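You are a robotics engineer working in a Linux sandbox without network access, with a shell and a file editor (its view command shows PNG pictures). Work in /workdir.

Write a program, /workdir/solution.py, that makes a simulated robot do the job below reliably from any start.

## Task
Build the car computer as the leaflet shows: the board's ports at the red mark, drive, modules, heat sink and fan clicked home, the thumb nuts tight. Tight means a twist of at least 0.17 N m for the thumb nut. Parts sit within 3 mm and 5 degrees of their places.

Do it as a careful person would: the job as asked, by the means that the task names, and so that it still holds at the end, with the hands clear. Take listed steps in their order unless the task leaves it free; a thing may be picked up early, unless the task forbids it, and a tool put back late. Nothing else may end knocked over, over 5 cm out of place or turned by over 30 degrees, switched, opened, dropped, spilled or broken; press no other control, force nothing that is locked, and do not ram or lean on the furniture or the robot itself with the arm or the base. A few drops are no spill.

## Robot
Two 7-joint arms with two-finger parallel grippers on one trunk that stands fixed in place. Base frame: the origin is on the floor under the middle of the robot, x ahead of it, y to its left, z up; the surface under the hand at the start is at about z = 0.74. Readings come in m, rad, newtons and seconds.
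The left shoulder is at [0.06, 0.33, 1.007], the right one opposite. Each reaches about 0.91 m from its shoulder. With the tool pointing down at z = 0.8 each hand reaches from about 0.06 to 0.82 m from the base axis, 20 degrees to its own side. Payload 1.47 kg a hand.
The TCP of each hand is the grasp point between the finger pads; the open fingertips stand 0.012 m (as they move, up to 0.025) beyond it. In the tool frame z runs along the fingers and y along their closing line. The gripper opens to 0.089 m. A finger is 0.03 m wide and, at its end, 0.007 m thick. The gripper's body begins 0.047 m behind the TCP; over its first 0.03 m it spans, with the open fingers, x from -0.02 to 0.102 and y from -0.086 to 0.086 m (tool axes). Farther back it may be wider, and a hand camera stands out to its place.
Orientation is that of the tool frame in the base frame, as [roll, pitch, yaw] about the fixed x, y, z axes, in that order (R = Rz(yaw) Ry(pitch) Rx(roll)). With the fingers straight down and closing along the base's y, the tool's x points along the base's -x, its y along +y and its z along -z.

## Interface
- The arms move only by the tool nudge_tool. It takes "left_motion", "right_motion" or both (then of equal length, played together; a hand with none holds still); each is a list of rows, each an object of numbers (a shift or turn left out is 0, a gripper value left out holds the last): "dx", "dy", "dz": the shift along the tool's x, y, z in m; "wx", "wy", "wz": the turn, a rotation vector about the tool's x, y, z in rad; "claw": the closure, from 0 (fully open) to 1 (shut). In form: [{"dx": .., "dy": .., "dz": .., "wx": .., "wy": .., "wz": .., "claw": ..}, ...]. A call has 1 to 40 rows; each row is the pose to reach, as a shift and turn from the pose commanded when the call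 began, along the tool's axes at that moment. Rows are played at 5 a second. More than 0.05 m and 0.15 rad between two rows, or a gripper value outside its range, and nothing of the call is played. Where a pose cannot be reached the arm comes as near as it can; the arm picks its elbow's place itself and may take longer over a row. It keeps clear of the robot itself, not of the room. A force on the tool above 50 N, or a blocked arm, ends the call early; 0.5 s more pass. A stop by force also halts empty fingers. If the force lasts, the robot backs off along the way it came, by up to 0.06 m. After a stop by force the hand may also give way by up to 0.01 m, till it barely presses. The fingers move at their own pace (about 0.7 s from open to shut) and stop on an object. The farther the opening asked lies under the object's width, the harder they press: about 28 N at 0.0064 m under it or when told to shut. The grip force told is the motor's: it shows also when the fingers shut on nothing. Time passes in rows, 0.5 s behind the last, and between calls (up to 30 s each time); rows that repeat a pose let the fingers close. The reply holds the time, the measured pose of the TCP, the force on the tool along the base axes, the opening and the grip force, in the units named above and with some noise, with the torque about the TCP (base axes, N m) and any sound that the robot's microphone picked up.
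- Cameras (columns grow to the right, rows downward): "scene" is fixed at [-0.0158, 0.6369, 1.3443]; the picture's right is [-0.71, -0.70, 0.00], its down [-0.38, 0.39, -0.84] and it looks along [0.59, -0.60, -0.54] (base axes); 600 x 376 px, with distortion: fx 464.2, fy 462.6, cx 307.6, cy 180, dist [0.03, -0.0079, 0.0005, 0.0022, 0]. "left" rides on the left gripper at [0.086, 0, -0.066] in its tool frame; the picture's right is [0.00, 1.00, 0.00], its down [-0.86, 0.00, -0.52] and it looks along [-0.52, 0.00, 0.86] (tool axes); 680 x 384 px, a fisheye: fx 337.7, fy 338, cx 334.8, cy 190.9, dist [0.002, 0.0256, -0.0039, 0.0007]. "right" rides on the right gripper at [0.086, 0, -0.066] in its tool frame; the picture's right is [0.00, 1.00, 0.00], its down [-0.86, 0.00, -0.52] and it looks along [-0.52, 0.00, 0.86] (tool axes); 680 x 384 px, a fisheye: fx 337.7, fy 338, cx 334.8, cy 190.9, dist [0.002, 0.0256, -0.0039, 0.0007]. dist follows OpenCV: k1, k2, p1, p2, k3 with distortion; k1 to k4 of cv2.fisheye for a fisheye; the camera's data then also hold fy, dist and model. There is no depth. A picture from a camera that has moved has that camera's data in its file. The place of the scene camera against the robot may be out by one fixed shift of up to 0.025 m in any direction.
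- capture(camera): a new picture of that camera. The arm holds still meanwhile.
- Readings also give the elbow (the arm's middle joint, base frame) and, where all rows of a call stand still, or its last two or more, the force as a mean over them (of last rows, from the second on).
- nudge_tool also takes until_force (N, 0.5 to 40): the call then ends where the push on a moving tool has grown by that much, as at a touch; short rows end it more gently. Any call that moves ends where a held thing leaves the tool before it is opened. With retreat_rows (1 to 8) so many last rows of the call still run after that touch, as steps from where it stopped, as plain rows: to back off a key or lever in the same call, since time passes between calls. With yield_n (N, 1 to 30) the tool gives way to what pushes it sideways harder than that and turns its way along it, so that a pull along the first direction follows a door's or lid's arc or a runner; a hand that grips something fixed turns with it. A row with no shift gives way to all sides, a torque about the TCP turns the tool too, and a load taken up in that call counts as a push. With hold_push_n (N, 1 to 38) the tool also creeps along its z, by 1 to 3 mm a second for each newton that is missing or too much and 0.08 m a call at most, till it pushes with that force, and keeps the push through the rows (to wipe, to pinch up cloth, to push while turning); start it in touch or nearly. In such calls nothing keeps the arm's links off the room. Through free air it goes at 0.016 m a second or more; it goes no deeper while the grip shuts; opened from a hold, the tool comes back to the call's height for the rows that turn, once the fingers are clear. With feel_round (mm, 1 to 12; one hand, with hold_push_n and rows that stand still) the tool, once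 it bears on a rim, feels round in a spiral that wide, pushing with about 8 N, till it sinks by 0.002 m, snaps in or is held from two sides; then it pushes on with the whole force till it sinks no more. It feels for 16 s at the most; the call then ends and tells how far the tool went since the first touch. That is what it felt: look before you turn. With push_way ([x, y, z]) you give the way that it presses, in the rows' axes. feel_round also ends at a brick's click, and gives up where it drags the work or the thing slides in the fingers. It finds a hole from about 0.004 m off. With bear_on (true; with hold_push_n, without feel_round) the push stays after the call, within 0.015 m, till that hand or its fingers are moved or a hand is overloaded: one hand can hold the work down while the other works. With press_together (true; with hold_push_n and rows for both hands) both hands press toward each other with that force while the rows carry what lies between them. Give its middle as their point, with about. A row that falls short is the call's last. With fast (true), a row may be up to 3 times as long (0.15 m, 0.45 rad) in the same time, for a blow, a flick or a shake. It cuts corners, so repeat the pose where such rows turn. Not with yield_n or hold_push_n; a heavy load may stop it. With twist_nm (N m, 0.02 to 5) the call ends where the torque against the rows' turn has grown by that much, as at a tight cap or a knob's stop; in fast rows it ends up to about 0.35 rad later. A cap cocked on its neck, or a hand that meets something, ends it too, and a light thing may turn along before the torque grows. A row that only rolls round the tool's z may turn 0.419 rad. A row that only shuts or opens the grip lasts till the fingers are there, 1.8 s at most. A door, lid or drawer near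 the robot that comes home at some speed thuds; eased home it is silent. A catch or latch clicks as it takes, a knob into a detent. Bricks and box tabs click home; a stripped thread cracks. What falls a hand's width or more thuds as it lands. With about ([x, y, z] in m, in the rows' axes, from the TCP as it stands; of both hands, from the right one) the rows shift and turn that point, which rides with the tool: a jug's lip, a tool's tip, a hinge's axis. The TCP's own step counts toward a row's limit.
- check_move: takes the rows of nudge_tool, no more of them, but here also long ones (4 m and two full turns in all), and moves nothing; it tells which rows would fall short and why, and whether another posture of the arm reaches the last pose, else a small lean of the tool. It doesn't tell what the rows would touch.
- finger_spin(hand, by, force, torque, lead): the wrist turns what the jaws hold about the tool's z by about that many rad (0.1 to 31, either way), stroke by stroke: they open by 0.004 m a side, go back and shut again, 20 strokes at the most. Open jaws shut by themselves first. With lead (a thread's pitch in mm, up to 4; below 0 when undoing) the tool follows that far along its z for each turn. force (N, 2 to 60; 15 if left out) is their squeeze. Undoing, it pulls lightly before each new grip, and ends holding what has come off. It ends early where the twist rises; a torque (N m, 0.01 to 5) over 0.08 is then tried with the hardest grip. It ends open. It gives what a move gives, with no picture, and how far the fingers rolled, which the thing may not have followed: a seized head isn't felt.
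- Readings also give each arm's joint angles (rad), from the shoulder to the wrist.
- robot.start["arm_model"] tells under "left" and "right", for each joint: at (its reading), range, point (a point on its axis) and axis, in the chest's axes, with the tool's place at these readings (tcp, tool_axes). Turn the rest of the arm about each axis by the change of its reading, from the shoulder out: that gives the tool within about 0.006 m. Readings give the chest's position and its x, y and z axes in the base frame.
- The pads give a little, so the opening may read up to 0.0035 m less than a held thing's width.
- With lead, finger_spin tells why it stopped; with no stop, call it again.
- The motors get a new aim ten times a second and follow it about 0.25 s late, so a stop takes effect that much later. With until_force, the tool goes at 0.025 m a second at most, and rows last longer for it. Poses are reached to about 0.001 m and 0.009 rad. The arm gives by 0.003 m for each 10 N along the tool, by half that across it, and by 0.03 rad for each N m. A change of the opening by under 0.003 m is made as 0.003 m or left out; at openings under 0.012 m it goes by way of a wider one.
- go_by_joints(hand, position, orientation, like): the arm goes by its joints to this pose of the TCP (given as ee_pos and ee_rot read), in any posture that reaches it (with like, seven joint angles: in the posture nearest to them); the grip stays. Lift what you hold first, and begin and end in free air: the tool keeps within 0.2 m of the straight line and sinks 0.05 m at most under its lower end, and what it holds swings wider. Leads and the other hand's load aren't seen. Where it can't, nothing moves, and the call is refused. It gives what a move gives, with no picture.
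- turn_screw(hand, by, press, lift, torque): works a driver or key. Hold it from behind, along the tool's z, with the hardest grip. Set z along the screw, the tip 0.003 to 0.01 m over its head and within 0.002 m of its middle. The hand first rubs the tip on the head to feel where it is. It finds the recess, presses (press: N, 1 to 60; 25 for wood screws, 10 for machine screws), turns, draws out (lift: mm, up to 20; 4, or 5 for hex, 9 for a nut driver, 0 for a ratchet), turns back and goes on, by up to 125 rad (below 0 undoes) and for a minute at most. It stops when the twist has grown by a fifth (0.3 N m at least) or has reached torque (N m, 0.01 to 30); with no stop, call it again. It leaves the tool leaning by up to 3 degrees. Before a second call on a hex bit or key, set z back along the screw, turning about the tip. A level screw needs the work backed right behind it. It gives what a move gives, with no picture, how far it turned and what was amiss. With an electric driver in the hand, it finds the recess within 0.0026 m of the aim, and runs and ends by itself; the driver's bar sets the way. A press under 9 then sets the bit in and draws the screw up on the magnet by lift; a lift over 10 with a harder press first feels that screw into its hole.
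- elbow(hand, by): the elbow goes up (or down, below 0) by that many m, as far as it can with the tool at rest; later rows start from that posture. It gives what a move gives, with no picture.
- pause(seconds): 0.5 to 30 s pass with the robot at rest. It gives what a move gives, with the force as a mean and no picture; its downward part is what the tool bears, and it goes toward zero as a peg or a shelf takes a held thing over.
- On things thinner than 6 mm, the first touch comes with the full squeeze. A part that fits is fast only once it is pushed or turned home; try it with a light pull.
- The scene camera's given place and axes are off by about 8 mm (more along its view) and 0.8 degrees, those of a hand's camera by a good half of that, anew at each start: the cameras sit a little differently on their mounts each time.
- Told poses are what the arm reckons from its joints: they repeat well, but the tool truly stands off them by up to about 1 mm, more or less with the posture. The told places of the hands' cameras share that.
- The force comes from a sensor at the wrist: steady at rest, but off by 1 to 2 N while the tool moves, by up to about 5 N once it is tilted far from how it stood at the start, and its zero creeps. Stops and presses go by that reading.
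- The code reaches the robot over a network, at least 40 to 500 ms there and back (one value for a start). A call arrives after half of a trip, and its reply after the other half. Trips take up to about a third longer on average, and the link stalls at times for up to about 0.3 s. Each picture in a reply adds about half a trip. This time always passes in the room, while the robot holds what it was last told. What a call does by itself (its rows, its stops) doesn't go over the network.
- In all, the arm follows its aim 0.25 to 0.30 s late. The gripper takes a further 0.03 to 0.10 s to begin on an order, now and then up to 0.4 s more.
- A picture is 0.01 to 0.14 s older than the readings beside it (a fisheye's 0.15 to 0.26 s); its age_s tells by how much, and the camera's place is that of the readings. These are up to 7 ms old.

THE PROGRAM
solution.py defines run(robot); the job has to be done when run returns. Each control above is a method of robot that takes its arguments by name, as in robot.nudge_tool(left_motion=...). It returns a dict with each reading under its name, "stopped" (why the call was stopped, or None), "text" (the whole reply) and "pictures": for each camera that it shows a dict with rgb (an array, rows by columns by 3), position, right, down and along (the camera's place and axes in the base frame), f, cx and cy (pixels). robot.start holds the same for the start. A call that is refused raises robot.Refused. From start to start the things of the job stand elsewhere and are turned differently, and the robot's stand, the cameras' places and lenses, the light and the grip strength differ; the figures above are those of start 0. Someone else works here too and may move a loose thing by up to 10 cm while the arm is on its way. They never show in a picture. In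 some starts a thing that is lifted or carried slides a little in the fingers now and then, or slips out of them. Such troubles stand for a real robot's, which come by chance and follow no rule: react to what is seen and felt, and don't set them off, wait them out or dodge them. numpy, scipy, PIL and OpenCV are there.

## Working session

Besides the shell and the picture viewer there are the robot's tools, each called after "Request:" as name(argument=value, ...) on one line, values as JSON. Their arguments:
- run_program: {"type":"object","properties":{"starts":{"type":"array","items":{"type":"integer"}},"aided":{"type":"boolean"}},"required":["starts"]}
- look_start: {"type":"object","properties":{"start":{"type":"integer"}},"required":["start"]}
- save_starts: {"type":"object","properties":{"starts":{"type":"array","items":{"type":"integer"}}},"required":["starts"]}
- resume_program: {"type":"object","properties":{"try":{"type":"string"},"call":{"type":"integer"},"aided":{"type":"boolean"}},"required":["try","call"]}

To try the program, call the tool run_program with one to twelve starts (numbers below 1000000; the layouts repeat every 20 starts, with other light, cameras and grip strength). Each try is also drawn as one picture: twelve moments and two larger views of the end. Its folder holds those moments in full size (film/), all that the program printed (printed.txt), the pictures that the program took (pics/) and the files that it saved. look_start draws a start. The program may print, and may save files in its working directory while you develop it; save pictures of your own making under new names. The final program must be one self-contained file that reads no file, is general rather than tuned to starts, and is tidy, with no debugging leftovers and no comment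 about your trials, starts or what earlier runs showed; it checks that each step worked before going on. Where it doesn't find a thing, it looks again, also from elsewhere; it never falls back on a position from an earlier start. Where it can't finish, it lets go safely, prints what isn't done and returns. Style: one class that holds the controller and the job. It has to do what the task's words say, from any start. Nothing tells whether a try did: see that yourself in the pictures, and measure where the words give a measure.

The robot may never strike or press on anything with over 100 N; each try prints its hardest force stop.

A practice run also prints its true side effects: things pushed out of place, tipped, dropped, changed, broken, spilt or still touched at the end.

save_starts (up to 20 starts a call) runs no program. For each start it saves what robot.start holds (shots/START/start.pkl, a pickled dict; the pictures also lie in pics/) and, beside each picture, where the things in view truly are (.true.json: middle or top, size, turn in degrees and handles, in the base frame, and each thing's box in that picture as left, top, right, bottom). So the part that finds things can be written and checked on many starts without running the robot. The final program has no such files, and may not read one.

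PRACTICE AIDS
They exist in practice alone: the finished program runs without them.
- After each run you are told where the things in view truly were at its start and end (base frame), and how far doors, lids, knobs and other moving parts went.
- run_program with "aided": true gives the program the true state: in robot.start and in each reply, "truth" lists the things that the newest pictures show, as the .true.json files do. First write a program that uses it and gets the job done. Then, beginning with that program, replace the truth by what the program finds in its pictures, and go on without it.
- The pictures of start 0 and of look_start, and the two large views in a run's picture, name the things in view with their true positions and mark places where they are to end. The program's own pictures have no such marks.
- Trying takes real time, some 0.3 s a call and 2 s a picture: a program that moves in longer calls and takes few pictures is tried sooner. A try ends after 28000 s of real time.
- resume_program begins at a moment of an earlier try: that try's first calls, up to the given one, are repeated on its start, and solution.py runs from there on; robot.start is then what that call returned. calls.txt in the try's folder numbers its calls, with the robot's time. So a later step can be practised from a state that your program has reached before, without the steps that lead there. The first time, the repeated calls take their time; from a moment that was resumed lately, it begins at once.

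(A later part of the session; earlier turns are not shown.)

```bash
cd /workdir; cat src/d_sight.py src/e2_grips.py src/c_parts.py
```

```text
# ---------------------------------------------------------------- fitting shapes to pictures

# How each colour differs from what lies around it, in the logarithms of red, green and blue.
CONTRAST = dict(red=(1, -1, 0), green=(-1, 1, 0), blue=(-1, 0, 1), yellow=(0.3, 0.7, -1), grey=(-1.5, 0, 1.5),
                glass=(-2.5, 0, 2.5), black=(-0.3, -0.2, 0), white=(0.2, 0, 0.3), bright=(0.2, 0, 0.3),
                brown=(0, -1, 0), pale=(0, 1, 0))


def make_view(picture, tool, eye, opening):
    rgb = picture["rgb"].astype(np.float32)
    return SimpleNamespace(image=cv2.GaussianBlur(rgb, (0, 0), 0.6), tool=tool, eye=eye, opening=opening,
                           focal=np.array([picture["f"], picture["fy"]]), dist=np.array(picture["dist"]),
                           centre=np.array([picture["cx"], picture["cy"]]))


def hidden(blockers, origin, points):
    """Which points lie behind one of the blockers, given as shapes with their poses."""
    result = np.zeros(len(points), bool)
    for shape, place in blockers:
        back = invert(place)
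        start = carry(back, origin)
        rays = carry(back, points) - start
        far, rays = np.linalg.norm(rays, axis=1), unit(rays)
        middle, radius = shape.middle - start, shape.radius
        near = np.flatnonzero(middle @ middle - np.maximum(rays @ middle, 0) ** 2 < radius ** 2)
        result[near] |= ray_depths(shape, start, rays[near]).min(1) < far[near] - 1.5 * MM
    return result


def in_picture(view, pixels, border=4):
    return np.all((pixels > border) & (pixels < np.array(view.image.shape[1::-1]) - 1 - border), axis=-1)


def visible_edges(shape, place, view, blockers):
    """The points of the shape's outline that the view should show, and how their pixels move with them."""
    camera = camera_of(view)
    to_camera = invert(camera) @ place
    origin = invert(to_camera)[:3, 3]
    index, points, tangents, outward = contour(shape, origin)
    owner, far = shape.owner[index], np.linalg.norm(points - origin, axis=1)
    inner = ray_depths(shape, origin, unit(points - outward * 0.05 * MM - origin))
    outer = ray_depths(shape, origin, unit(points + outward * far[:, None] * 0.002 - origin))
    nearest = outer.min(1)
    behind = shape.colours[outer.argmin(1)]
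    merged = np.isfinite(nearest) & ((behind == shape.colours[owner]) | (behind == ""))
    pixels = to_pixels(view, carry(to_camera, points))
    keep = (inner.min(1) > inner[np.arange(len(owner)), owner] - 0.1 * MM) & np.isfinite(inner.min(1))
    keep &= ~merged & (nearest > far - 4 * MM) & in_picture(view, pixels)
    keep[keep] = ~hidden(blockers, camera[:3, 3], carry(place, points[keep]))
    points, pixels = points[keep], pixels[keep]
    slopes = (to_pixels(view, carry(to_camera, points[:, None] + 1e-5 * np.eye(3))) - pixels[:, None]) / 1e-5
    along = unit(np.einsum("nk,nkj->nj", tangents[keep], slopes))
    across = along[:, ::-1] * [1, -1]
    across *= np.sign(np.einsum("nk,nkj,nj->n", outward[keep], slopes, across))[:, None]
    return SimpleNamespace(owner=owner[keep], points=points, pixels=pixels, along=along, across=across,
                           slope=np.einsum("nkj,nj->nk", slopes, across), to_camera=to_camera)


def match_edges(shape, edges, view, reach):
    """For each outline point, how many pixels outward the best edge of the picture lies, and how clear it is."""
    steps = np.arange(-reach - 2, reach + 2.01, 0.5)
    grid = (edges.pixels[:, None, None] + edges.across[:, None, None] * steps[:, None, None]
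            + edges.along[:, None, None] * np.array([-1.2, 0, 1.2])[:, None])
    profile = sample(view.image, grid).mean(2)
    steep = np.linalg.norm(profile[:, 2:] - profile[:, :-2], axis=2)
    wanted = np.array([CONTRAST.get(colour, (0, 0, 0)) for colour in shape.colours])[edges.owner]
    fall = np.einsum("nsc,nc->ns", np.log((profile[:, :-6] + 8) / (profile[:, 6:] + 8)), wanted)
    right_way = np.where(wanted.any(1)[:, None], np.clip(fall / 0.15, 0, 1), 0.6)
    before, here, after = steep[:, 1:-3], steep[:, 2:-2], steep[:, 3:-1]
    clear = (here >= before) * (here > after) * right_way * np.clip((here - 2) / (here + 4), 0, 1)
    best = np.argmax(clear * np.exp(-0.5 * (steps[3:-3] / (0.6 * reach)) ** 2), axis=1)
    pick = np.arange(len(best)), best
    bend = np.minimum(before[pick] - 2 * here[pick] + after[pick], -1e-6)
    return steps[3:-3][best] + np.clip(0.25 * (before[pick] - after[pick]) / bend, -0.3, 0.3), clear[pick]


def leverage(edges, to_frame):
    """How the edge points move in the picture when the shape shifts and turns in a given frame."""
    slope = edges.slope @ to_frame[:3, :3].T
    return np.c_[slope, np.cross(carry(to_frame, edges.points), slope)]


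def fit(shape, place, views, spread, reaches=(6, 4, 3, 2, 2), blockers=(), expected=None, calibrate=False):
    """Move a shape till its outline lies on the edges of the pictures.

    spread says how far it may be from the expected pose, along and about its own axes. Each view may be
    a little off its told pose. With calibrate the camera's mount is fitted too, with the fingers' help.
    """
    expected = place if expected is None else expected
    eye, count = views[0].eye, len(views)
    spreads = np.r_[spread, MOUNT_SPREAD if calibrate else np.full(6, 1e-8), np.tile(VIEW_SPREAD, count)]
    if count == 1:
        spreads[12:] = 1e-8
    errors = np.zeros((count, 6))
    for reach in reaches:
        slopes, gaps, clarity = [np.zeros((0, len(spreads)))], [[]], [[]]
        for k, view in enumerate(views):
            error = view.tool @ pose(errors[k, :3], errors[k, 3:]) @ invert(view.tool)
            terms = [(shape, error @ place, [(gripper_shape(view.opening), view.tool), *blockers])]
            for body, at, others in terms + calibrate * [(finger_shape(view.opening), view.tool, [])]:
                edges = visible_edges(body, at, view, others)
                gap, clear = match_edges(body, edges, view, reach)
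                slope = np.zeros((len(gap), len(spreads)))
                slope[:, 6:12] = -leverage(edges, edges.to_camera)
                if body is shape:
                    slope[:, :6] = leverage(edges, np.eye(4))
                    slope[:, 12 + 6 * k:18 + 6 * k] = leverage(edges, invert(view.tool) @ at)
                slopes, gaps, clarity = slopes + [slope], gaps + [gap], clarity + [clear]
        slope, gap, clear = np.vstack(slopes) * spreads, np.concatenate(gaps), np.concatenate(clarity)
        pull = np.r_[twist(invert(place) @ expected), calibrate * twist(invert(eye.mount) @ MOUNT), -errors.ravel()]
        step = np.zeros(len(spreads))
        for width in (0.6 * reach, 0.4 * reach, 0.3 * reach, 0.25 * reach):
            weight = 2 * clear / (1 + ((slope @ step - gap) / width) ** 2)
            firmness = slope.T @ (slope * weight[:, None]) + np.eye(len(spreads))
            step = np.linalg.solve(firmness, slope.T @ (weight * gap) + pull / spreads)
        agree = (np.abs(slope @ step - gap) < 1.0) * np.clip(clear / 0.4, 0, 1)
        step *= spreads
        place, errors = place @ pose(step[:3], step[3:6]), errors + step[12:].reshape(count, 6)
        if calibrate:
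            eye.mount = eye.mount @ pose(step[6:9], step[9:12])
    doubt = (np.sqrt(np.diag(np.linalg.inv(firmness))) * spreads)[:6]
    return SimpleNamespace(pose=place, match=agree.sum() / (len(agree) + 5), count=len(agree), doubt=doubt)


def fins_along_y(place, views):
    """The heat sink's pose, turned so that its fins run along its y axis."""
    steps = np.arange(-0.016, 0.016, 0.0005)
    points = carry(place, np.dstack(np.broadcast_arrays(steps[:, None], steps, 0.017)))
    tops = np.log([sample(view.image, project(view, points)).sum(2) + 20 for view in views])
    ripple_x, ripple_y = (np.abs(np.diff(tops.mean(axis), axis=1)).sum() for axis in (2, 1))
    return place if ripple_x > ripple_y else place @ spin(z=np.pi / 2)


def contacts_down(place, views):
    """The memory's pose, turned so that its own z axis begins at the edge that shows the gold of the contacts."""
    strip = np.linspace([0, -30, 1.8], [0, 30, 1.8], 40) * MM
    return max(place, place @ shift(z=0.0342) @ spin(x=np.pi), key=lambda at: from_above(views, ["contacts"], carry(at, strip)).sum())


# ---------------------------------------------------------------- ways to hold the parts

# Pairs of faces for the fingers: how much worse they are than the best, their middle (x, y), the axis across them,
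# their distance, half their breadth, and the heights between which the pads may lie (for top and bottom, along x).
FACES = dict(
    chassis=[(0, x, 0, 1, 62, 14, 10.7, 15.7) for x in (-29, 29)]
    + [(7, x, y, axis, 5.8, 0.5, 62, 87) for x, y in POSTS for axis in (0, 1)],
    drive=[(0, 0, 0, 1, 54, 38, 1, 10), (2, 0, 0, 0, 78, 26, 1, 10)],
    board=[(0, 0, 46, 1, 18, 28, 7.8, 18), (1, 0, 46, 0, 57.6, 9, 3, 18), (2, -18, 3, 0, 52, 26, 2.6, 6.7),
           (1, -5, -44, 1, 16, 25, 2.6, 8.8), (1, 36, 0, 0, 10, 37, 2.6, 8.8)],
    power=[(0, 0, 0, 1, 10, 22, 8.8, 28), (3, 0, 0, 0, 44, 4, 1, 28), (3, 0, 0, 0, 44, 4, 9, 32),
           (4, 0, 0, 2, 33, 1, -22, 22)],
    memory=[(0, 0, 0, 0, 3.6, 30, 10, 25), (3, 0, 0, 1, 68, 2, 10, 30), (3, 0, 0, 1, 68, 2, 2, 30),
            (4, 0, 0, 2, 30, 30, -2, 2)],
    sink=[(0, 0, 0, 0, 46, 22, 6, 18), (1, 0, 0, 1, 46, 22, 6, 18)],
    fan=[(0, 0, 0, 0, 40, 20, 4.5, 12)],
    spacer=[(0, 0, 0, 1, 14, 0.5, 18, 42), (1.5, 0, 0, 1, 14, 0.5, 1, 41), (3, 0, 0, 2, 42, 4, -6, 6)],
    cover=[(0, 0, 0, 1, 12, 23, 6, 22), (1, 0, 0, 0, 48, 6, 6, 22)],
    nut=[(0, 0, 0, 1, 25, 0.5, 4, 15), (3, 0, 0, 2, 15, 4, -6, 6)])
FACE_AXES = spin(z=np.pi / 2), np.eye(4), pose(turn=np.eye(3)[:, [1, 2, 0]])
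SYMMETRY = dict(chassis=1, drive=1, board=1, power=2, memory=2, sink=2, fan=4, spacer=12, cover=2, nut=12)
LEANS = np.arange(-15, 17) * np.pi / 16


def alike(kind, place):
    """All the poses in which a thing looks as it does in this one."""
    if kind in ROUND and 0.05 < tilt(place) < 3.1:
        place = place @ spin(z=np.arctan2(-place[2, 0], place[2, 1]))
    ends = [place] + [place @ shift(z=0.042) @ spin(x=np.pi)] * (kind == "spacer")
    return [end @ spin(z=2 * np.pi * k / SYMMETRY[kind]) for end in ends for k in range(SYMMETRY[kind])]


def slant(tool):
    """How far the fingers are from pointing down."""
    return np.pi - tilt(tool)


@functools.lru_cache(maxsize=4096)
def lay_pads(face, yaw, lean, aside, floors):
    """The tool's pose on a pair of faces, as deep as the floors allow; these are planes in the thing's frame."""
    cost, x, y, axis, width, breadth, low, high = face
    centre = shift(x * MM, y * MM, width / 2 * MM * (axis == 2)) @ FACE_AXES[axis] @ shift(z=(low + high) / 2 * MM)
    turn, half, steps = fingers_down(yaw, lean), (high - low) / 2 * MM, np.linspace(-1, 1, 7)
    spots = np.array([(a * breadth * MM, 0, b * half) for a in steps for b in steps]) @ turn[:3, :3]
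    sideways = np.arange(-14, 15, 2) if lean and not aside else aside
    tips = np.stack(np.meshgrid(sideways, 0, np.arange(-12, 25, 0.2)), -1).reshape(-1, 3) * MM
    inside = np.minimum(tips[:, 2:] - spots[:, 2], 0.015 - np.abs(tips[:, :1] - spots[:, 0]))
    corners = carry(turn, tips[:, None] + np.array(list(itertools.product((-15, 15), (-width / 2 - 8, width / 2 + 8), [0]))) * MM)
    floors = np.array(floors)
    free = np.all(carry(centre, corners) @ floors[:, :3].T >= floors[:, 3], axis=(1, 2))
    free &= (corners[..., 2].min(1) > -half - 1e-6) | (abs(lean) > 1.6)
    best = np.argmax(free * (1 + np.clip(inside, 0, 0.008).mean(1) - 0.01 * np.abs(tips).sum(1)))
    depth = inside[best].max() * free[best]
    return dict(hold=centre @ turn @ shift(*tips[best] - tip_length(width * MM) * UP), width=width * MM, middle=centre[:3, 3],
                depth=depth, cost=cost + 0.1 * abs(aside) + 6 * max(1 - depth / 0.01, 0) ** 2)


def grips(kind, place, goals, slants, tight=False):
    """The ways to take a thing so that it can be held at some of the goals, with the fingers slanting no more than given.

    In a tight spot, or if it is very flat, the fingers may also take it with less of their pads.
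    """
    def floor(at, spare):
        return (*at[2, :3].round(3), round(lowest(SHAPES[kind], at) - at[2, 3] + spare * MM, 4))

    tight = tight or carry(place, SHAPES[kind].middle)[2] - lowest(SHAPES[kind], place) < 0.003
    spares, asides, least = ((0, 2.6, 5, 8.4), (0, -10, 10), 1.5 * MM) if tight else ((0.8, 2.6), (0,), 2.4 * MM)
    found, starts = [], alike(kind, place)
    for face in FACES[kind]:
        yaws = (0, np.pi) if SYMMETRY[kind] == 1 or face[3] == 2 else (0,)
        for yaw, lean in itertools.product(yaws, LEANS if face[3] < 2 else (0, np.pi / 2)):
            turn = FACE_AXES[face[3]] @ fingers_down(yaw, lean)
            ends = [goal for goal in goals if slant(goal @ turn) < slants[1] and abs(goal[2] @ turn[:, 1]) < 0.2]
            ends.sort(key=lambda goal: round(slant(goal @ turn), 1))
            for start, aside in itertools.product(starts if ends else (), asides):
                depth = np.inf
                for spare in spares if slant(start @ turn) < slants[0] else ():
                    floors = floor(start, spare), floor(ends[0], min(spare, 2.6))
                    grip = SimpleNamespace(**lay_pads(face, yaw, lean, aside, floors), start=start, ends=ends)
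                    if least < grip.depth < depth:
                        grip.cost += 8 * slant(ends[0] @ turn) * (slants[1] < 1)
                        found.append(grip)
                        depth = grip.depth
    return found


def strain(arm, tool):
    """How awkward a pose is for the arm."""
    across = max(-arm.side * tool[1, 3], 0)
    stretch = max(0.03 - spare_reach(arm, tool), 0)
    cramp = max(0.26 - carry(tool, -0.247 * UP)[0], 0)
    return 100 * stretch + 30 * cramp + 4 * across + 1.5 * (wrist_roll(arm, tool) / np.pi) ** 4 + 2 * slant(tool) ** 2


# ---------------------------------------------------------------- the parts, each with its origin under its middle

POSTS = [(x, y) for x in (-56, 56) for y in (-46, 46)]
WALL = box(None, -600, 1000, -100, 0, -40, 900)
SOLIDS = dict(
    chassis=box("grey", -90, 90, -75, 75, 6.4, 9.4) + box("red", -35, 35, 62, 71, 10, 13.5)
    + both_ways(box("black", 39.4, 43, -31, 31, 10, 15.7) + box("black", 24, 43, 27.4, 31, 10, 15.7)
                + box("black", 24, 43, -31, -27.4, 10, 15.7))
    + sum((rod("yellow", x, y, 5.6, 10, 29) + rod("metal", x, y, 2.9, 29, 87.7) for x, y in POSTS), []),
    drive=box("grey", -38.6, 38.6, -26.6, 26.6, 0, 9.3) + box("white", -30, 30, -21, 8.6, 9.5, 9.52)
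    + box("blue", -30, 30, 8.6, 21, 9.5, 9.52),
    board=box("green", -66, 66, -56, 56, 0.4, 2) + sum((rod("hole", x, y, 3.7, 2, 2.02) for x, y in POSTS), [])
    + sum((box("metal", x - 8.8, x + 8.8, 37, 54.8, 2, 18) for x in (-20, 0, 20)), [])
    + frame("black", -44, 8, -23, 29, 2, 6.7, 2.5) + box("metal", -33, -3, -12, 18, 2, 4)
    + frame("yellow", 31, 41, -37, 37, 2, 8.8, 2.5) + frame("white", -30, 20, -52, -36, 2, 8.8, 2.5),
    power=box("ivory", -22, 22, -5, 5, 0, 11.9) + box("bright", -22, 22, -5, 5, 11.9, 11.905)
    + box("yellow", -22, 22, -0.8, 0.8, 11.9, 33)
    + both_ways(box("dull", -17.5, -6.5, -4.8, -0.8, 17.8, 28.8) + box("dull", -3.2, 3.8, -2, -0.8, 19.3, 26.3)
                + box(None, 8, 16, -5, -0.8, 13, 31)),
    memory=box("green", -0.8, 0.8, -33.7, 33.7, 3.6, 30.2) + box("gold", -0.8, 0.8, -33.7, 33.7, 0, 3.6)
    + both_ways(sum((box("chip", 0.8, 2, y - 5.9, y + 5.9, 8.4, 25.8) for y in (-24, -8, 8, 24)), [])),
    sink=box("metal", -22.8, 22.8, -22.8, 22.8, 0, 15) + frame("black", -23, 23, -23, 23, 15, 18, 2.5),
    fan=box("black", -19.8, 19.8, -19.8, 19.8, 0.5, 11.5) + rod("blue", 0, 0, 7, 11.5, 11.8),
    spacer=rod("red", 0, 0, 7, 0, 42) + rod("hole", 0, 0, 3.6, -0.02, 0) + rod("hole", 0, 0, 3.6, 42, 42.02),
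    cover=box("glass", -68, 68, -58, 58, 0.5, 4) + box("metal", -23.8, 23.8, -5.6, 5.6, 4, 21.8)
    + sum((rod("hole", x, y, 3.7, 4, 4.02) for x, y in POSTS), []),
    nut=rod("yellow", 0, 0, 12.5, 6, 15) + rod("yellow", 0, 0, 7, 0, 6)
    + rod("hole", 0, 0, 3.2, -0.02, 0) + rod("hole", 0, 0, 3.2, 15, 15.02),
    left_mat=box("brown", -130, 130, -135, 135, 0, 8) + box("pale", 15, 105, 11, 19, 8, 17)
    + box("pale", 15, 105, 81, 89, 8, 17) + frame("pale", 34.5, 115.5, -83.5, -66.5, 8, 16, 5.5)
    + frame("pale", -13, 9, -108, -52, 8, 14, 4.5),
    right_mat=box("brown", -130, 130, -110, 110, 0, 8) + box("pale", 20, 110, -39, -31, 8, 17)
    + box("pale", 20, 110, 31, 39, 8, 17) + sum((rod("pale", -40, y, 2, 8, 16) for y in (-78, -26, 26, 78)), []),
    leaflet=box("white", 7, 307, -210, 210, 0, 2) + box(None, 0, 7, -210, 210, 0, 2),
    wall=WALL, room=WALL + box(None, 0, 1000, 0, 1200, -40, 0),
)
LEAFLET_SLOPE = 1.05
SHAPES = {name: make_shape(solids) for name, solids in SOLIDS.items()}
```

```bash
cd /workdir; cat dev/log.py; cat dev/win.sh; bash dev/win.sh 023_start88 0 330 "." 170 | head -150
```

```text
import pickle,traceback,time,copy
np.set_printoptions(precision=1,suppress=True,linewidth=200)
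def tw(a): t=twist(a); return np.r_[t[:3]*1e3,np.degrees(t[3:])]
LOG=open('dev.txt','w'); FITS=[]; CAP=2700; TRIES=5
NAMES={'computer chassis':'chassis','main board':'board','clear cover':'cover','red spacer':'spacer','disk drive':'drive','heat sink':'sink','cooling fan':'fan','memory module':'memory','power module':'power','thumb nut':'nut'}
_fit,_detect=fit,detect
def fit(*a,**k):
    r=_fit(*a,**k); FITS.append(r); return r
class Spy:
    def __init__(s,r): s.r=r; s.truth=r.start.get('truth') or []; s.n=0
    def __getattr__(s,k): return getattr(s.r,k)
    def capture(s,**k):
        x=s.r.capture(**k); s.truth=x.get('truth') or []; return x
class TimeUp(Exception): pass
class Dev(Builder):
    views=[]; tag='survey'; ncall=0; marks=[]; cur=None; feeding=False
    def say(s,*a): print('[%4.0f]'%s.state['clock'],*a,file=LOG,flush=True)
    def true(s,kind,near):
        T=[t for t in s.robot.truth if NAMES.get(t['name'])==kind]
        return min(T,key=lambda t:np.linalg.norm(t['centre']-near)) if T else None
    def vs(s,t,P=None):
        P=s.place_of(t) if P is None else P; c=carry(P,t.shape.middle); T=s.true(t.kind,c)
        if not T: return ''
        m=360/SYMMETRY[t.kind]; y='' if t.kind in ROUND else ' y%.0f'%((np.degrees(heading(P))-T['yaw']+m/2)%m-m/2)
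        return '<%s%s t%.0f/%d>'%(((c-T['centre'])*1e3).round().astype(int)[:2 if t.kind=='chassis' else 3],y,np.degrees(tilt(P)),T.get('tilt',0))
    def call(s,control,**k):
        if s.state['clock']>CAP and s.tag!='end': raise TimeUp()
        s.ncall+=1; r=super().call(control,**k); t=s.state['text']
        extra=' | '.join(l for l in t.split('\n') if not l.startswith(('left_','right_','clock','chest','truth')) and 'joints allow' not in l and 'as much as was asked' not in l)
        if extra: s.say('    !',s.ncall,control,extra[:330])
        return r
    def shoot(s,h):
        v=super().shoot(h); s.ncall+=1; v.index=len(s.views)
        s.views.append(dict(hand=h,tool=v.tool,opening=v.opening,tag=s.tag,mount=v.eye.mount,wood=list(v.eye.wood),call=s.ncall,clock=s.state['clock'],truth=s.robot.truth,things=[(t.kind,s.place_of(t),t.holder if t.holder in HANDS else t.holder and t.holder.kind) for t in s.things])); return v
    def save(s): pickle.dump(dict(views=s.views,marks=s.marks,eyes=s.eyes,offsets=s.offsets),open('log.pkl','wb'))
    def calibrate(s,h,v):
        r=super().calibrate(h,v); s.say('calib',h,'%.2f'%FITS[-1].match,r[0][:3,3]*1e3,tw(invert(MOUNT)@s.eyes[h].mount)); return r
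    def find_missing(s,areas,hints=None,on_top=False):
        global detect
        seen={}
        def detect(kind,*a):
            R=_detect(kind,*a); seen.setdefault(kind,[]).extend(R); return R
        old=list(s.things)
        try: super().find_missing(areas,hints,on_top)
        finally: detect=_detect
        for k,R in seen.items():
            new=[t for t in s.things if t.kind==k and t not in old]
            s.say('  find'+'TOP'*on_top,k,' '.join('%.2f(%.2f)%s%s'%(r.score,r.match,(carry(r.pose,SHAPES[k].middle)*1e3).round().astype(int),s.vs(t) or ' t%.0f'%np.degrees(tilt(r.pose))) for r in R for t in new if r.pose is t.at),'| rest',[round(float(r.score),2) for r in sorted(R,key=lambda r:-r.score) if all(np.linalg.norm(carry(r.pose,t.shape.middle)-s.middle_of(t))>0.015 for t in new)][:2])
    def take_stock(s,views,middle,reach,hints=None):
        old=list(s.things); super().take_stock(views,middle,reach,hints)
        gone=[t.kind for t in old if t not in s.things]
        if gone: s.say('  GONE',gone)
    def inspect(s,t): s.tag='inspect '+t.kind; s.say('inspect',t.kind,'v',len(s.views)); return super().inspect(t)
    def look_round(s,p,*a): s.tag='survey'; s.say('look_round',p*1e3,'v',len(s.views)); super().look_round(p,*a); s.say('  chassis',s.chassis.at[:3,3]*1e3,np.degrees(heading(s.chassis.at)).round(1),s.vs(s.chassis))
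    def take(s,p,views):
        s.tag='take '+p.thing.kind; n=len(FITS)
        s.say('take',p.thing.kind,p.hand,'c%.1f w%.0f d%.0f slant %.0f/%.0f open %.0f/%.0f v%d'%(getattr(p,'cost',0),p.grip.width*1e3,p.grip.depth*1e3,np.degrees(slant(p.grip.start@p.grip.hold)),np.degrees(slant(p.leave.place@p.grip.hold)),p.take.opening*1e3,p.leave.opening*1e3,len(s.views)))
        try: super().take(p,views)
        finally:
            if len(FITS)>n: s.say('  last %.2f/%d'%(FITS[n].match,FITS[n].count),tw(invert(p.grip.start)@FITS[n].pose),s.vs(p.thing,FITS[-1].pose),'w %.1f'%(s.opening(p.hand)*1e3))
    def measure_load(s,v,load):
        n=len(FITS); a=load.at; super().measure_load(v,load); R=FITS[n:]; b=max(R,key=lambda r:r.match)
        s.say('  load %.2f/%.2f/%d'%(R[0].match-0.08,max([0]+[r.match for r in R[1:]]),b.count),'SLID' if b is not R[0] else '',tw(invert(v.tool)@b.pose@invert(a)@pose(a[:3,3]))-np.r_[a[:3,3]*1e3,0,0,0],s.vs(load))
    def aim(s,h,base):
        s.tag='aim '+s.held(h).kind; b=s.place_of(base)
        try: super().aim(h,base)
        finally: s.say('  base v%d %.2f/%d'%(len(s.views)-1,FITS[-1].match,FITS[-1].count),tw(invert(b)@FITS[-1].pose)[[0,1,2,5]],s.vs(base))
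    def set_in(s,h,base,seat,rim):
        s.cur=(s.held(h),base,seat); super().set_in(h,base,seat,rim)
    def where(s,tag,h):
        if not s.cur or not s.cur[0].holder==h: return
        t,b,seat=s.cur; e=tw(invert(s.place_of(b)@seat)@s.place_of(t)); s.marks.append((tag,t.kind,len(s.views)-1,s.tool(h),e))
        s.say('   ',tag,e[:3],'F',np.array(s.state[h+'_force']),'M',(np.array(s.state[h+'_moment'])*100).round().astype(int))
    def touch_down(s,h,d): super().touch_down(h,d); s.where('down',h)
    def play(s,h,rows,**k):
        r=super().play(h,rows,**k)
        if 'feel_round' in k: s.where('feel',h)
        return r
    def push(s,h,f,r=0.0): super().push(h,f,r); s.where('push %.1f r%.1f'%(f,r*1e3),h)
    def is_down(s,h,t,base,seat):
        s.tag='confirm '+t.kind; n=len(FITS)
        try: return super().is_down(h,t,base,seat)
        finally:
            b=max(FITS[n:],key=lambda r:r.match); s.say('  confirm v%d %.2f/%d'%(len(s.views)-1,b.match,b.count),tw(invert(s.place_of(base)@seat)@b.pose),s.vs(t,b.pose),'seat',s.vs(t,s.place_of(base)@seat))
    def put_down(s,h,leave): s.tag='put'; s.cur=None; s.say('put',leave.place[:3,3]*1e3,'t%.0f'%np.degrees(tilt(leave.place))); super().put_down(h,leave)
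    def slide(s,t,goals):
        r=super().slide(t,goals)
        if goals: s.say('SLIDE',t.kind,bool(r),s.drawn*1e3)
        return r
    def guard(s,what,f,*a):
        try: return f(*a)
        except RuntimeError as e: s.say('TROUBLE',what,e); raise
        except TimeUp: raise
        except Exception as e: s.say('CRASH',traceback.format_exc()); raise RuntimeError('crash')
        finally: s.save()
    def mount(s,kind,base,seat,rim,f):
        s.say('=====',kind,'try',f,'call',s.ncall); s.guard('',super().mount,kind,base,seat,rim,f)
    def recover(s): s.guard('in recover',super().recover)
    def get_to_know(s): s.guard('at start',super().get_to_know)
    def put_back(s):
        if not (SKIP_BACK and abs(s.first[0]-SKIP_BACK)<0.004): s.guard('put_back',super().put_back)
    def persist(s,action):
        for failures in range(TRIES):
            try:
                if failures: s.recover()
                r=action(failures)
                if not hasattr(s,'first'): s.first=s.chassis.at[:3,3].copy()
                return r
            except RuntimeError: pass
        kind=getattr(action,'args',['?'])[0]; s.say('SKIP',kind)
        if kind in('?','board','cover'): raise RuntimeError('skip')
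        for h in sorted(HANDS,key=s.is_parked): s.stand_down(h)
SKIP_BACK=0
def run(robot):
    s=Dev(Spy(robot))
    try: s.build()
    except TimeUp: s.say('TIME UP')
    finally: s.say('END'); s.save()
# win.sh run t0 t1 kind
awk -v a=$2 -v b=$3 '{t=substr($0,2,4)+0; if(t>=a&&t<=b)print}' runs/$1/dev.txt | grep -E "$4|TROUBLE|look_round" | cut -c1-${5:-170}
[  26] calib right 0.88 [641.   77.3 739.1] [-3.8 -2.6  2.1 -0.3  0.4 -0.4]
[  97] calib left 0.70 [643.5  77.4 737.4] [-6.  -1.4 -3.5  0.3 -0.8  1.1]
[ 114]   find board 0.60(0.77)[642 439 766]<[-1 -1  0] y-1 t0/0> | rest []
[ 114]   find drive 0.69(0.82)[484 422 753]<[-2  3  0] y-1 t0/0> | rest [0.26]
[ 114]   find fan 0.72(0.76)[489 242 753]<[-6  0 -1] y-1 t3/0> | rest [0.27, 0.26]
[ 114]   find sink 0.70(0.77)[487 324 757]<[-4  3  0] y-0 t0/0> | rest [0.23, 0.22]
[ 114]   find cover 0.70(0.79)[ 634 -175  767]<[-1  0 -1] y0 t0/0> | rest [0.36, 0.27]
[ 114]   find spacer 0.87(0.95)[528 -97 770]<[-2  0  1] t0/0> 0.83(0.92)[ 614 -308  761]<[-1  0  0] t0/0> 0.78(0.87)[569 -75 770]<[-2  0  1] t0/0> | rest [0.11, 0.1]
[ 114]   find nut 0.85(0.94)[ 417 -198  748]<[-1 -1  1] t0/0> 0.81(0.90)[ 476 -167  756]<[-1 -1  1] t0/0> 0.80(0.91)[ 384 -303  748]<[-1 -1  1] t0/0> 0.53(0.68)[479 -75 7
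[ 114]   find memory 0.49(0.63)[640 263 761]<[-4 -1 -2] y-1 t2/0> | rest [0.37, 0.36]
[ 114]   find power 0.56(0.76)[563 255 765]<[-4  0  1] y-2 t0/0> | rest [0.34, 0.28]
[ 114]   find spacer 0.74(0.84)[488 -29 762]<[-3  0  1] t0/0> | rest [0.27]
[ 114] ===== drive try 0 call 74
[ 114] inspect drive v 23
[ 158]   find drive 0.54(0.73)[483 418 755]<[-3 -1  2] y-1 t0/0> | rest [0.21, 0.2]
[ 158] take drive left c0.3 w54 d9 slant 0/0 open 68/68 v25
[ 182]   last 0.82/236 [-0.8 -1.2  0.1  0.1 -0.3  0.1] <[-3  0  2] y-1 t0/0> w 54.1
[ 190]   load 0.73/0.73/222  [-0.4  1.2  0.1  0.3  0.3  0.7] <[-4  0  3] y-1 t1/1>
[ 190]   base v26 0.91/488 [-0.1 -3.4  0.9 -1. ] <[-4  0] y-1 t0/0>
[ 195]   load 0.70/0.70/222  [ 0.   0.  -0.1 -0.1 -0.2 -0.1] <[-3  0  3] y-1 t0/0>
[ 195]   base v27 0.78/503 [-0.4  0.4 -0.  -0. ] <[-4  0] y-1 t0/0>
[ 202]     down [ 0.2 -0.3  4.8] F [ 1.  -0.7 -0.7] M [ 4 -4  5]
[ 205]     ! 114 nudge_tool heard: snap
[ 205]     push 30.0 r0.0 [0.4 0.1 0.1] F [-0.5  1.  27.3] M [8 9 1]
[ 207]     push 1.0 r0.0 [-0.2 -1.5  0.4] F [ 2.2 -0.8  2.7] M [0 2 1]
[ 211] ===== board try 0 call 117
[ 211] inspect board v 28
[ 221]   find board 0.62(0.77)[641 439 768]<[-2 -1  2] y-1 t0/0> | rest []
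[ 221] take board left c0.2 w18 d10 slant 0/0 open 32/32 v30
[ 240]   last 0.79/640 [ 0.1  0.7  0.2  0.2  0.3 -0.1] <[-2 -2  2] y-1 t0/0> w 18.9
[ 250]   load 0.26/0.30/505  [ 0.1  0.3 -0.3  0.4  0.5 -0.7] <[-3 -2 -2] y1 t1/11>
[ 250]   base v31 0.79/272 [-0.2  0.8 -0.2 -0. ] <[-1 -1] y-1 t0/0>
[ 253]   load 0.27/0.29/510  [-0.  -0.1  0.3 -0.2 -0.8  0. ] <[-2 -2 -1] y1 t1/10>
[ 253]   base v32 0.76/259 [ 0.1 -0.   0.1  0. ] <[-1 -1] y-1 t0/0>
[ 260]     down [ 0.3 -0.3 57.6] F [-2.8  0.  -1.3] M [-5 -5 20]
[ 264]     push 2.5 r0.7 [ 0.1 -0.2 52.8] F [-3.2 -0.6  0.2] M [ 4  7 28]
[ 265]     down [ 0.1 -0.2 52.3] F [-1.5 -0.3  0.2] M [ 6 -7  7]
[ 269]     push 2.5 r1.4 [ 0.4 -0.3 45.6] F [-0.9 -0.3 -1.4] M [-2 -4  8]
[ 273]     down [ 0.4 -0.3  8.4] F [-0.8  0.1  0.5] M [ 5 -9  5]
[ 277]     push 2.5 r0.7 [ 0.3 -0.3  8.4] F [-0.5  0.2  0.3] M [ 7 -6  4]
[ 278]     down [ 0.5 -0.4  8. ] F [-0.4 -0.2 -0.4] M [  6 -15   0]
[ 282]     push 2.5 r1.4 [ 0.5 -0.4  8. ] F [ 0.1 -0.5 -0.1] M [ 7 -7 -1]
[ 284]     down [ 0.5 -0.3  8. ] F [-0.1 -0.2  0.2] M [ 9 -6  1]
[ 289]     push 2.5 r2.1 [ 0.8 -0.5  7.7] F [-0.3 -0.3  0.4] M [  4 -11  -1]
[ 290]     down [ 0.3 -0.2  7.1] F [-0.2 -0.4  0.2] M [  8 -11  -1]
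[ 294]   confirm v33 0.78/643 [-0.3  0.9  1.3  0.1 -0.2 -0.4] <[-1 -1  2] y-1 t0/0> seat <[-2 -1  1] y-0 t0/0>
[ 294] ===== power try 0 call 165
[ 294] inspect power v 34
[ 314]   find power 0.50(0.64)[565 255 767]<[-2  0  3] y-1 t0/0> | rest [0.2, 0.2]
[ 314] take power left c0.1 w10 d15 slant 0/0 open 24/24 v36
```

```bash
cd /workdir; bash dev/win.sh 023_start88 330 1000 "." 150 | head -170
```

```text
[ 333]   last 0.73/90 [0.1 0.8 0.  0.  0.  0.5] <[-3  0  3] y-1 t0/0> w 9.9
[ 343]   load 0.15/0.38/71 SLID [ 0.2  0.9 -1.4  0.3 -0.1  0.3] <[-4 -1  3] y-1 t0/1>
[ 343]   base v37 0.77/674 [-0.1 -1.8  0.7 -0.3] <[-4 -1  2] y-1 t0/0>
[ 348]   load 0.18/0.36/68 SLID [-0.1 -0.1 -1.6 -0.1  0.1  0. ] <[-4 -1  5] y-1 t0/0>
[ 348]   base v38 0.75/571 [-0.2  0.3  0.1 -0. ] <[-4  0  2] y-1 t0/0>
[ 354]     down [-0.8  0.1  9. ] F [-0.7 -1.2  0.9] M [-7 -6 -1]
[ 360]     ! 203 nudge_tool the left tool went since the first touch: [-0.0002, -0.0001, -0.0056] | heard: snap | stopped in row 3 (left hand): it san
[ 360]     feel [-0.7  0.4  3.5] F [-0.7 -0.8  0.8] M [-4 -4  2]
[ 362]     push 1.0 r0.0 [-0.7  0.1  3.5] F [-0.5  0.1  0.8] M [-6 -3 -2]
[ 365] ===== memory try 0 call 206
[ 365] inspect memory v 39
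[ 380]   find memory 0.28(0.50)[641 264 764]<[-3  0  1] y-1 t0/0> | rest [0.07, 0.07]
[ 380] take memory left c0.0 w4 d15 slant 0/0 open 18/18 v41
[ 402]   last 0.69/103 [-0.8 -0.2  0.2  0.  -0.8  0.1] <[-3 -1  1] y-1 t0/0> w 3.8
[ 411]   load 0.09/0.00/52  [-0.  -0.4  0.  -0.1 -0.  -0.2] <[-3 -1  0] y0 t0/0>
[ 411]   base v42 0.75/662 [ 1.1  0.8  0.  -0.3] <[-3 -2  2] y-1 t0/0>
[ 415]   load 0.38/0.00/61  [ 0.  -0.1  0.  -0.1  0.   0. ] <[-3  0  1] y0 t0/0>
[ 415]   base v43 0.70/548 [-0.  -0.1  0.2 -0.1] <[-3 -2  2] y-1 t0/0>
[ 419]     down [ 0.3 -0.1  5.2] F [-0.1  0.  -0.2] M [ 3 -8  0]
[ 436]     ! 245 nudge_tool the left tool went since the first touch: [-0.0007, 0.0017, -0.002]
[ 436]     feel [ 1.7 -0.4  2.3] F [ 1.1 -2.9  9.1] M [ -7  16 -26]
[ 439]     ! 246 nudge_tool heard: snap
[ 439]     push 30.0 r0.0 [ 1.7 -1.4 -1.9] F [ 0.3 -0.6 28.9] M [ -2  -8 -16]
[ 441]     push 1.0 r0.0 [ 2.   0.1 -1.6] F [ 2.4 -1.8  1.2] M [ -6 -29 -22]
[ 444] ===== sink try 0 call 249
[ 444] inspect sink v 44
[ 462]   find sink 0.57(0.70)[488 320 759]<[-3 -1  2] y-1 t0/0> | rest [0.17, 0.16]
[ 462] take sink left c0.0 w46 d12 slant 0/0 open 60/60 v46
[ 483]   last 0.73/178 [-0.9  0.2  0.1  0.  -0.2 -0.1] <[-3 -1  2] y-1 t0/0> w 46.1
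[ 490]   load 0.58/0.60/161  [-0.1  0.9 -0.4  0.1  0.3  0.3] <[-3 -1  2] y-0 t1/1>
[ 490]   base v47 0.68/476 [ 0.3 -2.   0.2  0.5] <[-4 -2  2] y-1 t0/0>
[ 494]   load 0.33/0.36/161  [-0.  -0.4  0.1  0.   0.4 -0.4] <[-3 -2  2] y0 t1/0>
[ 494]   base v48 0.73/319 [-0.3  0.3  0.1  0. ] <[-4 -1  2] y-1 t0/0>
[ 501]     down [-0.9 -0.2  4.5] F [-0.3  0.3  0.6] M [ 3 -4  1]
[ 504]     push 30.0 r0.0 [-1.5 -2.9  0. ] F [-0.5  0.  26. ] M [-3  0 13]
[ 506]     push 1.0 r0.0 [ 1.4 -0.  -1. ] F [2.1 0.7 1.8] M [ -1 -11   7]
[ 508]   load 0.22/0.33/140 SLID [-0.2 -0.8 14.8 -0.2  0.8  0.2] <[ -3   0 -17] y-0 t1/1>
[ 508]   base v49 0.67/353 [-0.1 -0.7  0.2  0.2] <[-3 -2  2] y-1 t0/0>
[ 511]   load 0.23/0.28/162  [  0.7   0.2 -14.    0.1  -1.8  -0.2] <[-2  0 -3] y-0 t1/2>
[ 511]   base v50 0.69/362 [-0.2  0.2 -0.2 -0.1] <[-3 -2  2] y-1 t0/0>
[ 515]     down [-0.2 -0.9 -1.1] F [0.1 0.  0.5] M [ 1 -4  2]
[ 533]     ! 299 nudge_tool the left tool went since the first touch: [-0.0004, 0.0002, -0.0006]
[ 533]     feel [-0.1 -1.4 -1.7] F [ 2.8 -0.5  6.3] M [ 0  1 -5]
[ 535]     push 30.0 r0.0 [-0.1 -1.7 -2.1] F [-0.1 -0.1 28.6] M [10  0  1]
[ 538]     push 1.0 r0.0 [ 0.4 -0.6 -1.7] F [ 0.8 -0.1  0.9] M [ 1 -2 -2]
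[ 540]   load 0.24/0.30/162  [-0.1  0.1 -0.1 -0.  -0.2  0. ] <[-3 -1 -3] y-0 t0/1>
[ 540]   base v51 0.72/311 [ 1.1 -0.6  0.2 -0. ] <[-4 -2  2] y-1 t0/0>
[ 543]   load 0.23/0.29/162  [ 0.1 -0.   0.  -0.   0.2 -0. ] <[-2 -1 -3] y-0 t0/1>
[ 543]   base v52 0.70/326 [-0.1  0.3 -0.1  0.1] <[-4 -2  2] y-1 t0/0>
[ 546]     down [-0.  -2.3 -1. ] F [-0.4 -0.3 -0.3] M [  3 -11   0]
[ 563]     ! 310 nudge_tool the left tool went since the first touch: [-0.0017, 0.0035, -0.0005]
[ 563]     feel [ 2.8 -0.3 -2. ] F [ 1.8 -2.1  2.9] M [ -7 -14  -5]
[ 566]     push 30.0 r0.0 [ 2.6 -1.9 -2.4] F [-1.8  0.8 29.7] M [-17  -4   1]
[ 568]     push 1.0 r0.0 [ 3.1  2.1 -1.5] F [ 1.3 -2.1  0.1] M [-12  -9  -2]
[ 571]   load 0.26/0.29/165  [-0.1  0.1 -0.2 -0.  -0.4  0. ] <[-2 -1 -4] y-0 t3/3>
[ 571]   base v53 0.73/318 [-1.5 -0.7 -0.2  0.3] <[-3 -2  2] y-1 t0/0>
[ 573]   load 0.28/0.35/166  [ 0.2  0.   0.2 -0.   0.5  0. ] <[-2 -1 -3] y0 t1/0>
[ 573]   base v54 0.71/316 [ 0.2 -0.2  0.2 -0.1] <[-3 -2  2] y-1 t0/0>
[ 580]     down [ 0.5  2.  -1.1] F [ 0.  -0.3  0.1] M [ 5 -5 -1]
[ 598]     ! 325 nudge_tool the left tool went since the first touch: [-0.0001, -0.0002, -0.0008]
[ 598]     feel [ 0.2  2.1 -1.8] F [2.3 0.2 6.2] M [10  2  4]
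[ 600]     push 30.0 r0.0 [-0.1  0.2 -2.2] F [-1.   0.9 29.9] M [-2 13  2]
[ 603]     push 1.0 r0.0 [ 1.6  4.8 -0.5] F [-0.2 -0.1 -0.6] M [ 3 -3  0]
[ 606]   load 0.24/0.30/172  [ 0.   0.1  0.1  0.1 -0.2  0. ] <[-2 -1 -3] y-0 t0/2>
[ 606]   base v55 0.69/342 [0.4 0.  0.1 0.3] <[-3 -2  2] y-1 t0/0>
[ 608]   load 0.24/0.32/170  [-0.1 -0.  -0.  -0.  -0.2 -0. ] <[-2 -1 -4] y0 t0/2>
[ 608]   base v56 0.71/314 [-0.2 -0.  -0.2 -0.1] <[-3 -2  2] y-1 t0/0>
[ 615]     down [-2.3 -0.2 -0.8] F [-0.3 -0.1  0.7] M [ 2 -5 -1]
[ 633]     ! 340 nudge_tool the left tool went since the first touch: [-0.0022, -0.0002, -0.0008]
[ 633]     feel [-3.1  1.3 -1.8] F [-0.3 -3.9  7.4] M [13  7  6]
[ 635]     push 1.0 r0.0 [-2.   0.  -1.2] F [-0.5 -0.6 -0.3] M [ 9 -9  0]
[ 638]   load 0.32/0.33/172  [-0.3  0.  -0.4 -0.1  0.4  0.1] <[-2 -1 -4] y-0 t2/1>
[ 638]   base v57 0.70/344 [-0.3  1.  -0.2 -0.1] <[-3 -2  2] y-1 t0/0>
[ 640]   load 0.36/0.33/162  [-0.   0.1  0.1  0.1  0.1  0.1] <[-2 -1 -4] y-1 t1/1>
[ 640]   base v58 0.75/325 [ 0.  -0.1  0.2 -0.1] <[-3 -2  2] y-1 t0/0>
[ 648]     down [ 1.8  0.  -1.4] F [-0.1 -0.4  0.4] M [8 0 1]
[ 665]     ! 354 nudge_tool the left tool went since the first touch: [-0.0007, -0.0008, -0.0001]
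[ 665]     feel [ 0.9 -0.  -1.8] F [3.  1.2 6.4] M [12 -4 -2]
[ 668]     push 30.0 r0.0 [ 1.  -0.1 -2. ] F [-1.6  0.7 30.2] M [12  9 -1]
[ 670]     push 1.0 r0.0 [ 1.9  5.2 -1.1] F [-0.5 -0.3 -0.9] M [ 6 -9  0]
[ 672] put [488.  320.  749.9] t0
[ 682]   load 0.28/0.22/161  [ 0.  -0.  -0.3  0.  -0.2 -0. ] <[-2 -1 -3] y-0 t0/1>
[ 688] TROUBLE  the sink does not go in
[ 692] look_round [487.9 320.7 819.3] v 60
[ 706]   chassis [635.7  78.1 742.1] -97.1 <[-3 -1] y-1 t0/0>
[ 706] ===== sink try 1 call 378
[ 706] inspect sink v 63
[ 721]   find sink 0.54(0.67)[488 319 758]<[-2 -2  1] y-1 t0/0> | rest [0.24, 0.19]
[ 721] take sink left c1.0 w46 d12 slant 0/0 open 60/60 v65
[ 740]   last 0.67/178 [ 0.2  0.3  1.1  0.   0.1 -0.4] <[-3 -2  2] y-1 t0/0> w 46.1
[ 747]   load 0.57/0.59/161  [-0.2  0.9 -0.4  0.   0.2  0.2] <[-3 -1  2] y-0 t0/0>
[ 747]   base v66 0.74/463 [ 1.6 -0.6  0.1  0.1] <[-3 -2  2] y-1 t0/0>
[ 752]   load 0.38/0.33/161  [ 0.1 -0.2  0.   0.1  0.4 -0.3] <[-3 -1  2] y0 t1/0>
[ 752]   base v67 0.66/309 [-0.2 -0.4 -0.1  0. ] <[-4 -2  2] y-1 t0/0>
[ 758]     down [-0.9 -0.4  3.9] F [-0.7  0.4  1.3] M [ -7 -12   1]
[ 761]     ! 415 nudge_tool heard: snap
[ 761]     push 30.0 r0.0 [ 0.7 -1.6 -0.6] F [-0.8  1.4 27.2] M [23 15 -2]
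[ 764]     ! 416 nudge_tool heard: pop
[ 764]     push 1.0 r0.0 [ 0.9 -0.5  0.7] F [2.3 0.2 0.5] M [  0 -13   6]
[ 766]   load 0.36/0.30/160  [-0.6 -1.2 -0.2 -0.3  0.2  0.1] <[-3  0  1] y0 t2/1>
[ 766]   base v68 0.67/322 [-0.4 -0.2  0.1  0. ] <[-4 -2  2] y-1 t0/0>
[ 768]   load 0.34/0.30/160  [ 0.1 -0.   0.3 -0.   0.5  0. ] <[-3  0  1] y-0 t1/1>
[ 768]   base v69 0.73/327 [-0.1 -0.1 -0.1 -0.1] <[-4 -2  2] y-1 t0/0>
[ 775]     down [-0.6 -0.5  3. ] F [-0.9  0.4  0.5] M [-3 -8  0]
[ 782]     ! 429 nudge_tool the left tool went since the first touch: [0.0003, 0.0036, -0.0034] | stopped in row 3 (left hand): it sank and bears agai
[ 782]     feel [ 2.6 -1.7 -0.5] F [-0.6  0.   3.2] M [-7 -8  1]
[ 785]     push 1.0 r0.0 [ 2.8 -1.8  0.1] F [-0.9  0.3  2. ] M [ 0 -6  3]
[ 787]   load 0.34/0.35/159  [-0.3  0.1 -0.5  0.1 -1.1 -0. ] <[-4  0  1] y0 t0/0>
[ 787]   base v70 0.75/313 [-1.   1.2  0.1 -0.1] <[-4 -2  2] y-1 t0/0>
[ 790]   load 0.26/0.40/162 SLID [ 0.8  0.6  5.   0.1 -0.1 -0.1] <[-2  0 -4] y-0 t0/0>
[ 790]   base v71 0.70/325 [ 0.  -0.  -0.1 -0. ] <[-4 -2  2] y-1 t0/0>
[ 797]     down [ 0.5 -1.8 -1.8] F [-0.3  0.2  1.1] M [-1 -6  1]
[ 805]     ! 443 nudge_tool the left tool went since the first touch: [-0.0028, 0.0008, -0.0034] | heard: snap | stopped in row 3 (left hand): it sank
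[ 805]     feel [ 0.3 -0.3 -5.3] F [-1.8  0.5  3.4] M [10 -7  1]
[ 807]     ! 444 nudge_tool heard: pop
[ 807]     push 1.0 r0.0 [-0.1 -0.5 -4.1] F [-0.5  0.2 -0.3] M [-2 -8  1]
[ 810]   load 0.25/0.32/160  [-0.7 -0.6 -4.6 -0.1  0.9 -0.1] <[-3  0  1] y0 t1/0>
[ 810]   base v72 0.71/333 [0.9 0.1 0.1 0.8] <[-4 -2  2] y-1 t0/0>
[ 812]   load 0.27/0.43/162 SLID [ 1.   0.6  4.6  0.1 -0.5  0.2] <[-2 -1 -4] y0 t0/1>
[ 812]   base v73 0.72/316 [-0.   0.1  0.1 -0.1] <[-3 -2  2] y-1 t0/0>
[ 820]     down [-0.4  1.5 -1.8] F [-0.8  0.3  0.6] M [-4 -9  1]
[ 826]     ! 457 nudge_tool the left tool went since the first touch: [0.0007, 0.0025, -0.0025] | stopped in row 3 (left hand): it sank and bears agai
[ 826]     feel [ 2.  -0.6 -4.4] F [-0.2  0.1  2.3] M [ -4 -14   2]
[ 828]     ! 458 nudge_tool heard: snap
[ 828]     push 30.0 r0.0 [ 1.5 -2.  -5.3] F [-1.  -0.1 27.7] M [  4 -20   3]
[ 831]     push 1.0 r0.0 [ 1.7 -0.3 -5.4] F [ 0.7 -0.4 -1. ] M [ -2 -15   0]
[ 834] ===== fan try 0 call 461
[ 834] inspect fan v 74
[ 851]   find fan 0.39(0.45)[492 240 755]<[-3 -1  1] y-1 t0/0> | rest [0.22, 0.19]
[ 851] take fan left c0.4 w40 d7 slant 0/0 open 54/54 v76
[ 872]   last 0.67/86 [-1.1  0.9 -0.4  0.  -0.1 -0.1] <[-4 -1  2] y-1 t1/0> w 40.0
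[ 881]   load 0.35/0.35/72  [ 0.2  0.3  0.1 -0.1 -0.1  0.1] <[-2 -1  2] y0 t0/1>
[ 881]   base v77 0.73/389 [-1.1 -1.4 -0.2 -0.5] <[-4 -2  2] y-1 t0/0>
[ 885]   load 0.13/0.24/72 SLID [-0.3  0.1  3.3  0.1  0.3 -0.1] <[-4 -1 -2] y0 t0/1>
[ 885]   base v78 0.73/344 [ 0.3 -0.2  0.1  0. ] <[-4 -2  2] y-1 t0/0>
[ 892]     down [ 0.3 -0.3 -1.6] F [-0.5  0.5  0. ] M [-7 -6  3]
[ 894]     ! 502 nudge_tool heard: snap
[ 894]     push 30.0 r0.0 [-0.3 -1.9 -3.4] F [-1.1  0.6 28. ] M [2 7 4]
[ 897]     ! 503 nudge_tool heard: pop
[ 897]     push 1.0 r0.0 [ 0.8  0.3 -2.2] F [2.2 0.4 1.9] M [ 0 -8  6]
[ 900]   load 0.25/0.22/72  [ 0.1 -0.3 -3.4 -0.1  0.1  0. ] <[-4 -1  1] y-0 t0/0>
[ 900]   base v79 0.78/341 [ 0.4 -0.5  0.1 -0. ] <[-4 -2  2] y-1 t0/0>
[ 902]   load 0.17/0.18/86  [ 0.2 -0.   0.   0.  -0.4 -0. ] <[-3 -1  2] y0 t0/0>
[ 902]   base v80 0.77/341 [-0.   0.4 -0.2  0. ] <[-4 -2  2] y-1 t0/0>
[ 909]     down [ 0.2 -0.3  1.2] F [-0.7  0.   0.6] M [ -1 -11   3]
[ 926]     ! 516 nudge_tool the left tool went since the first touch: [-0.0001, -0.0002, 0.0]
[ 926]     feel [ 0.  -0.9  1. ] F [3.1 2.9 6.6] M [  4  -4 -10]
[ 929]     ! 517 nudge_tool heard: snap
[ 929]     push 30.0 r0.0 [ 0.1 -1.3 -0.1] F [ 0.   1.3 28.8] M [ 4 -1 -2]
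[ 931]     ! 518 nudge_tool heard: pop
[ 931]     push 1.0 r0.0 [0.9 0.3 1. ] F [2.1 0.1 2. ] M [  3 -16  -3]
[ 934]   load 0.14/0.22/72  [-0.2  0.2 -0.   0.   0.5  0. ] <[-3 -1  2] y0 t0/1>
[ 934]   base v81 0.74/330 [ 0.6 -0.5  0.2  0.1] <[-4 -2  2] y-1 t0/0>
[ 936]   load 0.19/0.22/86  [ 0.1 -0.1 -0.  -0.  -0.1 -0. ] <[-3 -1  2] y0 t0/0>
[ 936]   base v82 0.74/336 [-0.1 -0.2  0.  -0.1] <[-4 -2  2] y-1 t0/0>
[ 939]     down [-0.4 -2.1  3.1] F [-0.4  0.5  0.9] M [-8 -8  2]
[ 956]     ! 527 nudge_tool the left tool went since the first touch: [-0.0011, 0.0034, -0.0024]
[ 956]     feel [ 2.7 -1.   0.6] F [-4.9 -2.5  9.4] M [-13  -3  23]
[ 959]     ! 528 nudge_tool heard: snap
[ 959]     push 30.0 r0.0 [ 2.7 -2.2 -0.1] F [-2.4  0.1 29.3] M [-24   6  29]
[ 961]     ! 529 nudge_tool heard: pop
[ 961]     push 1.0 r0.0 [2.4 0.1 1.1] F [ 0.4 -0.8  1.3] M [-7 -7  7]
[ 963]   load 0.17/0.23/72  [-0.   0.3  0.1  0.1 -0.2  0. ] <[-3 -1  1] y-1 t1/1>
[ 963]   base v83 0.77/334 [-1.3 -0.5 -0.4 -0.1] <[-4 -2  2] y-1 t0/0>
[ 966]   load 0.19/0.20/85  [ 0.1 -0.3 -0.  -0.1 -0.1 -0.1] <[-3 -1  2] y0 t0/0>
[ 966]   base v84 0.75/343 [0.2 0.2 0.4 0.1] <[-4 -2  3] y-1 t0/0>
[ 972]     down [-0.3  1.6  2.7] F [-0.6  0.3  1. ] M [ -7 -14   3]
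[ 989]     ! 540 nudge_tool the left tool went since the first touch: [-0.0002, 0.0027, -0.0023]
[ 989]     feel [2.1 0.2 0.4] F [ 6.5 -0.5  5.5] M [ -7 -27 -30]
[ 992]     push 30.0 r0.0 [ 1.1 -1.5  0.1] F [-0.2  1.1 29.3] M [  2 -23 -17]
```

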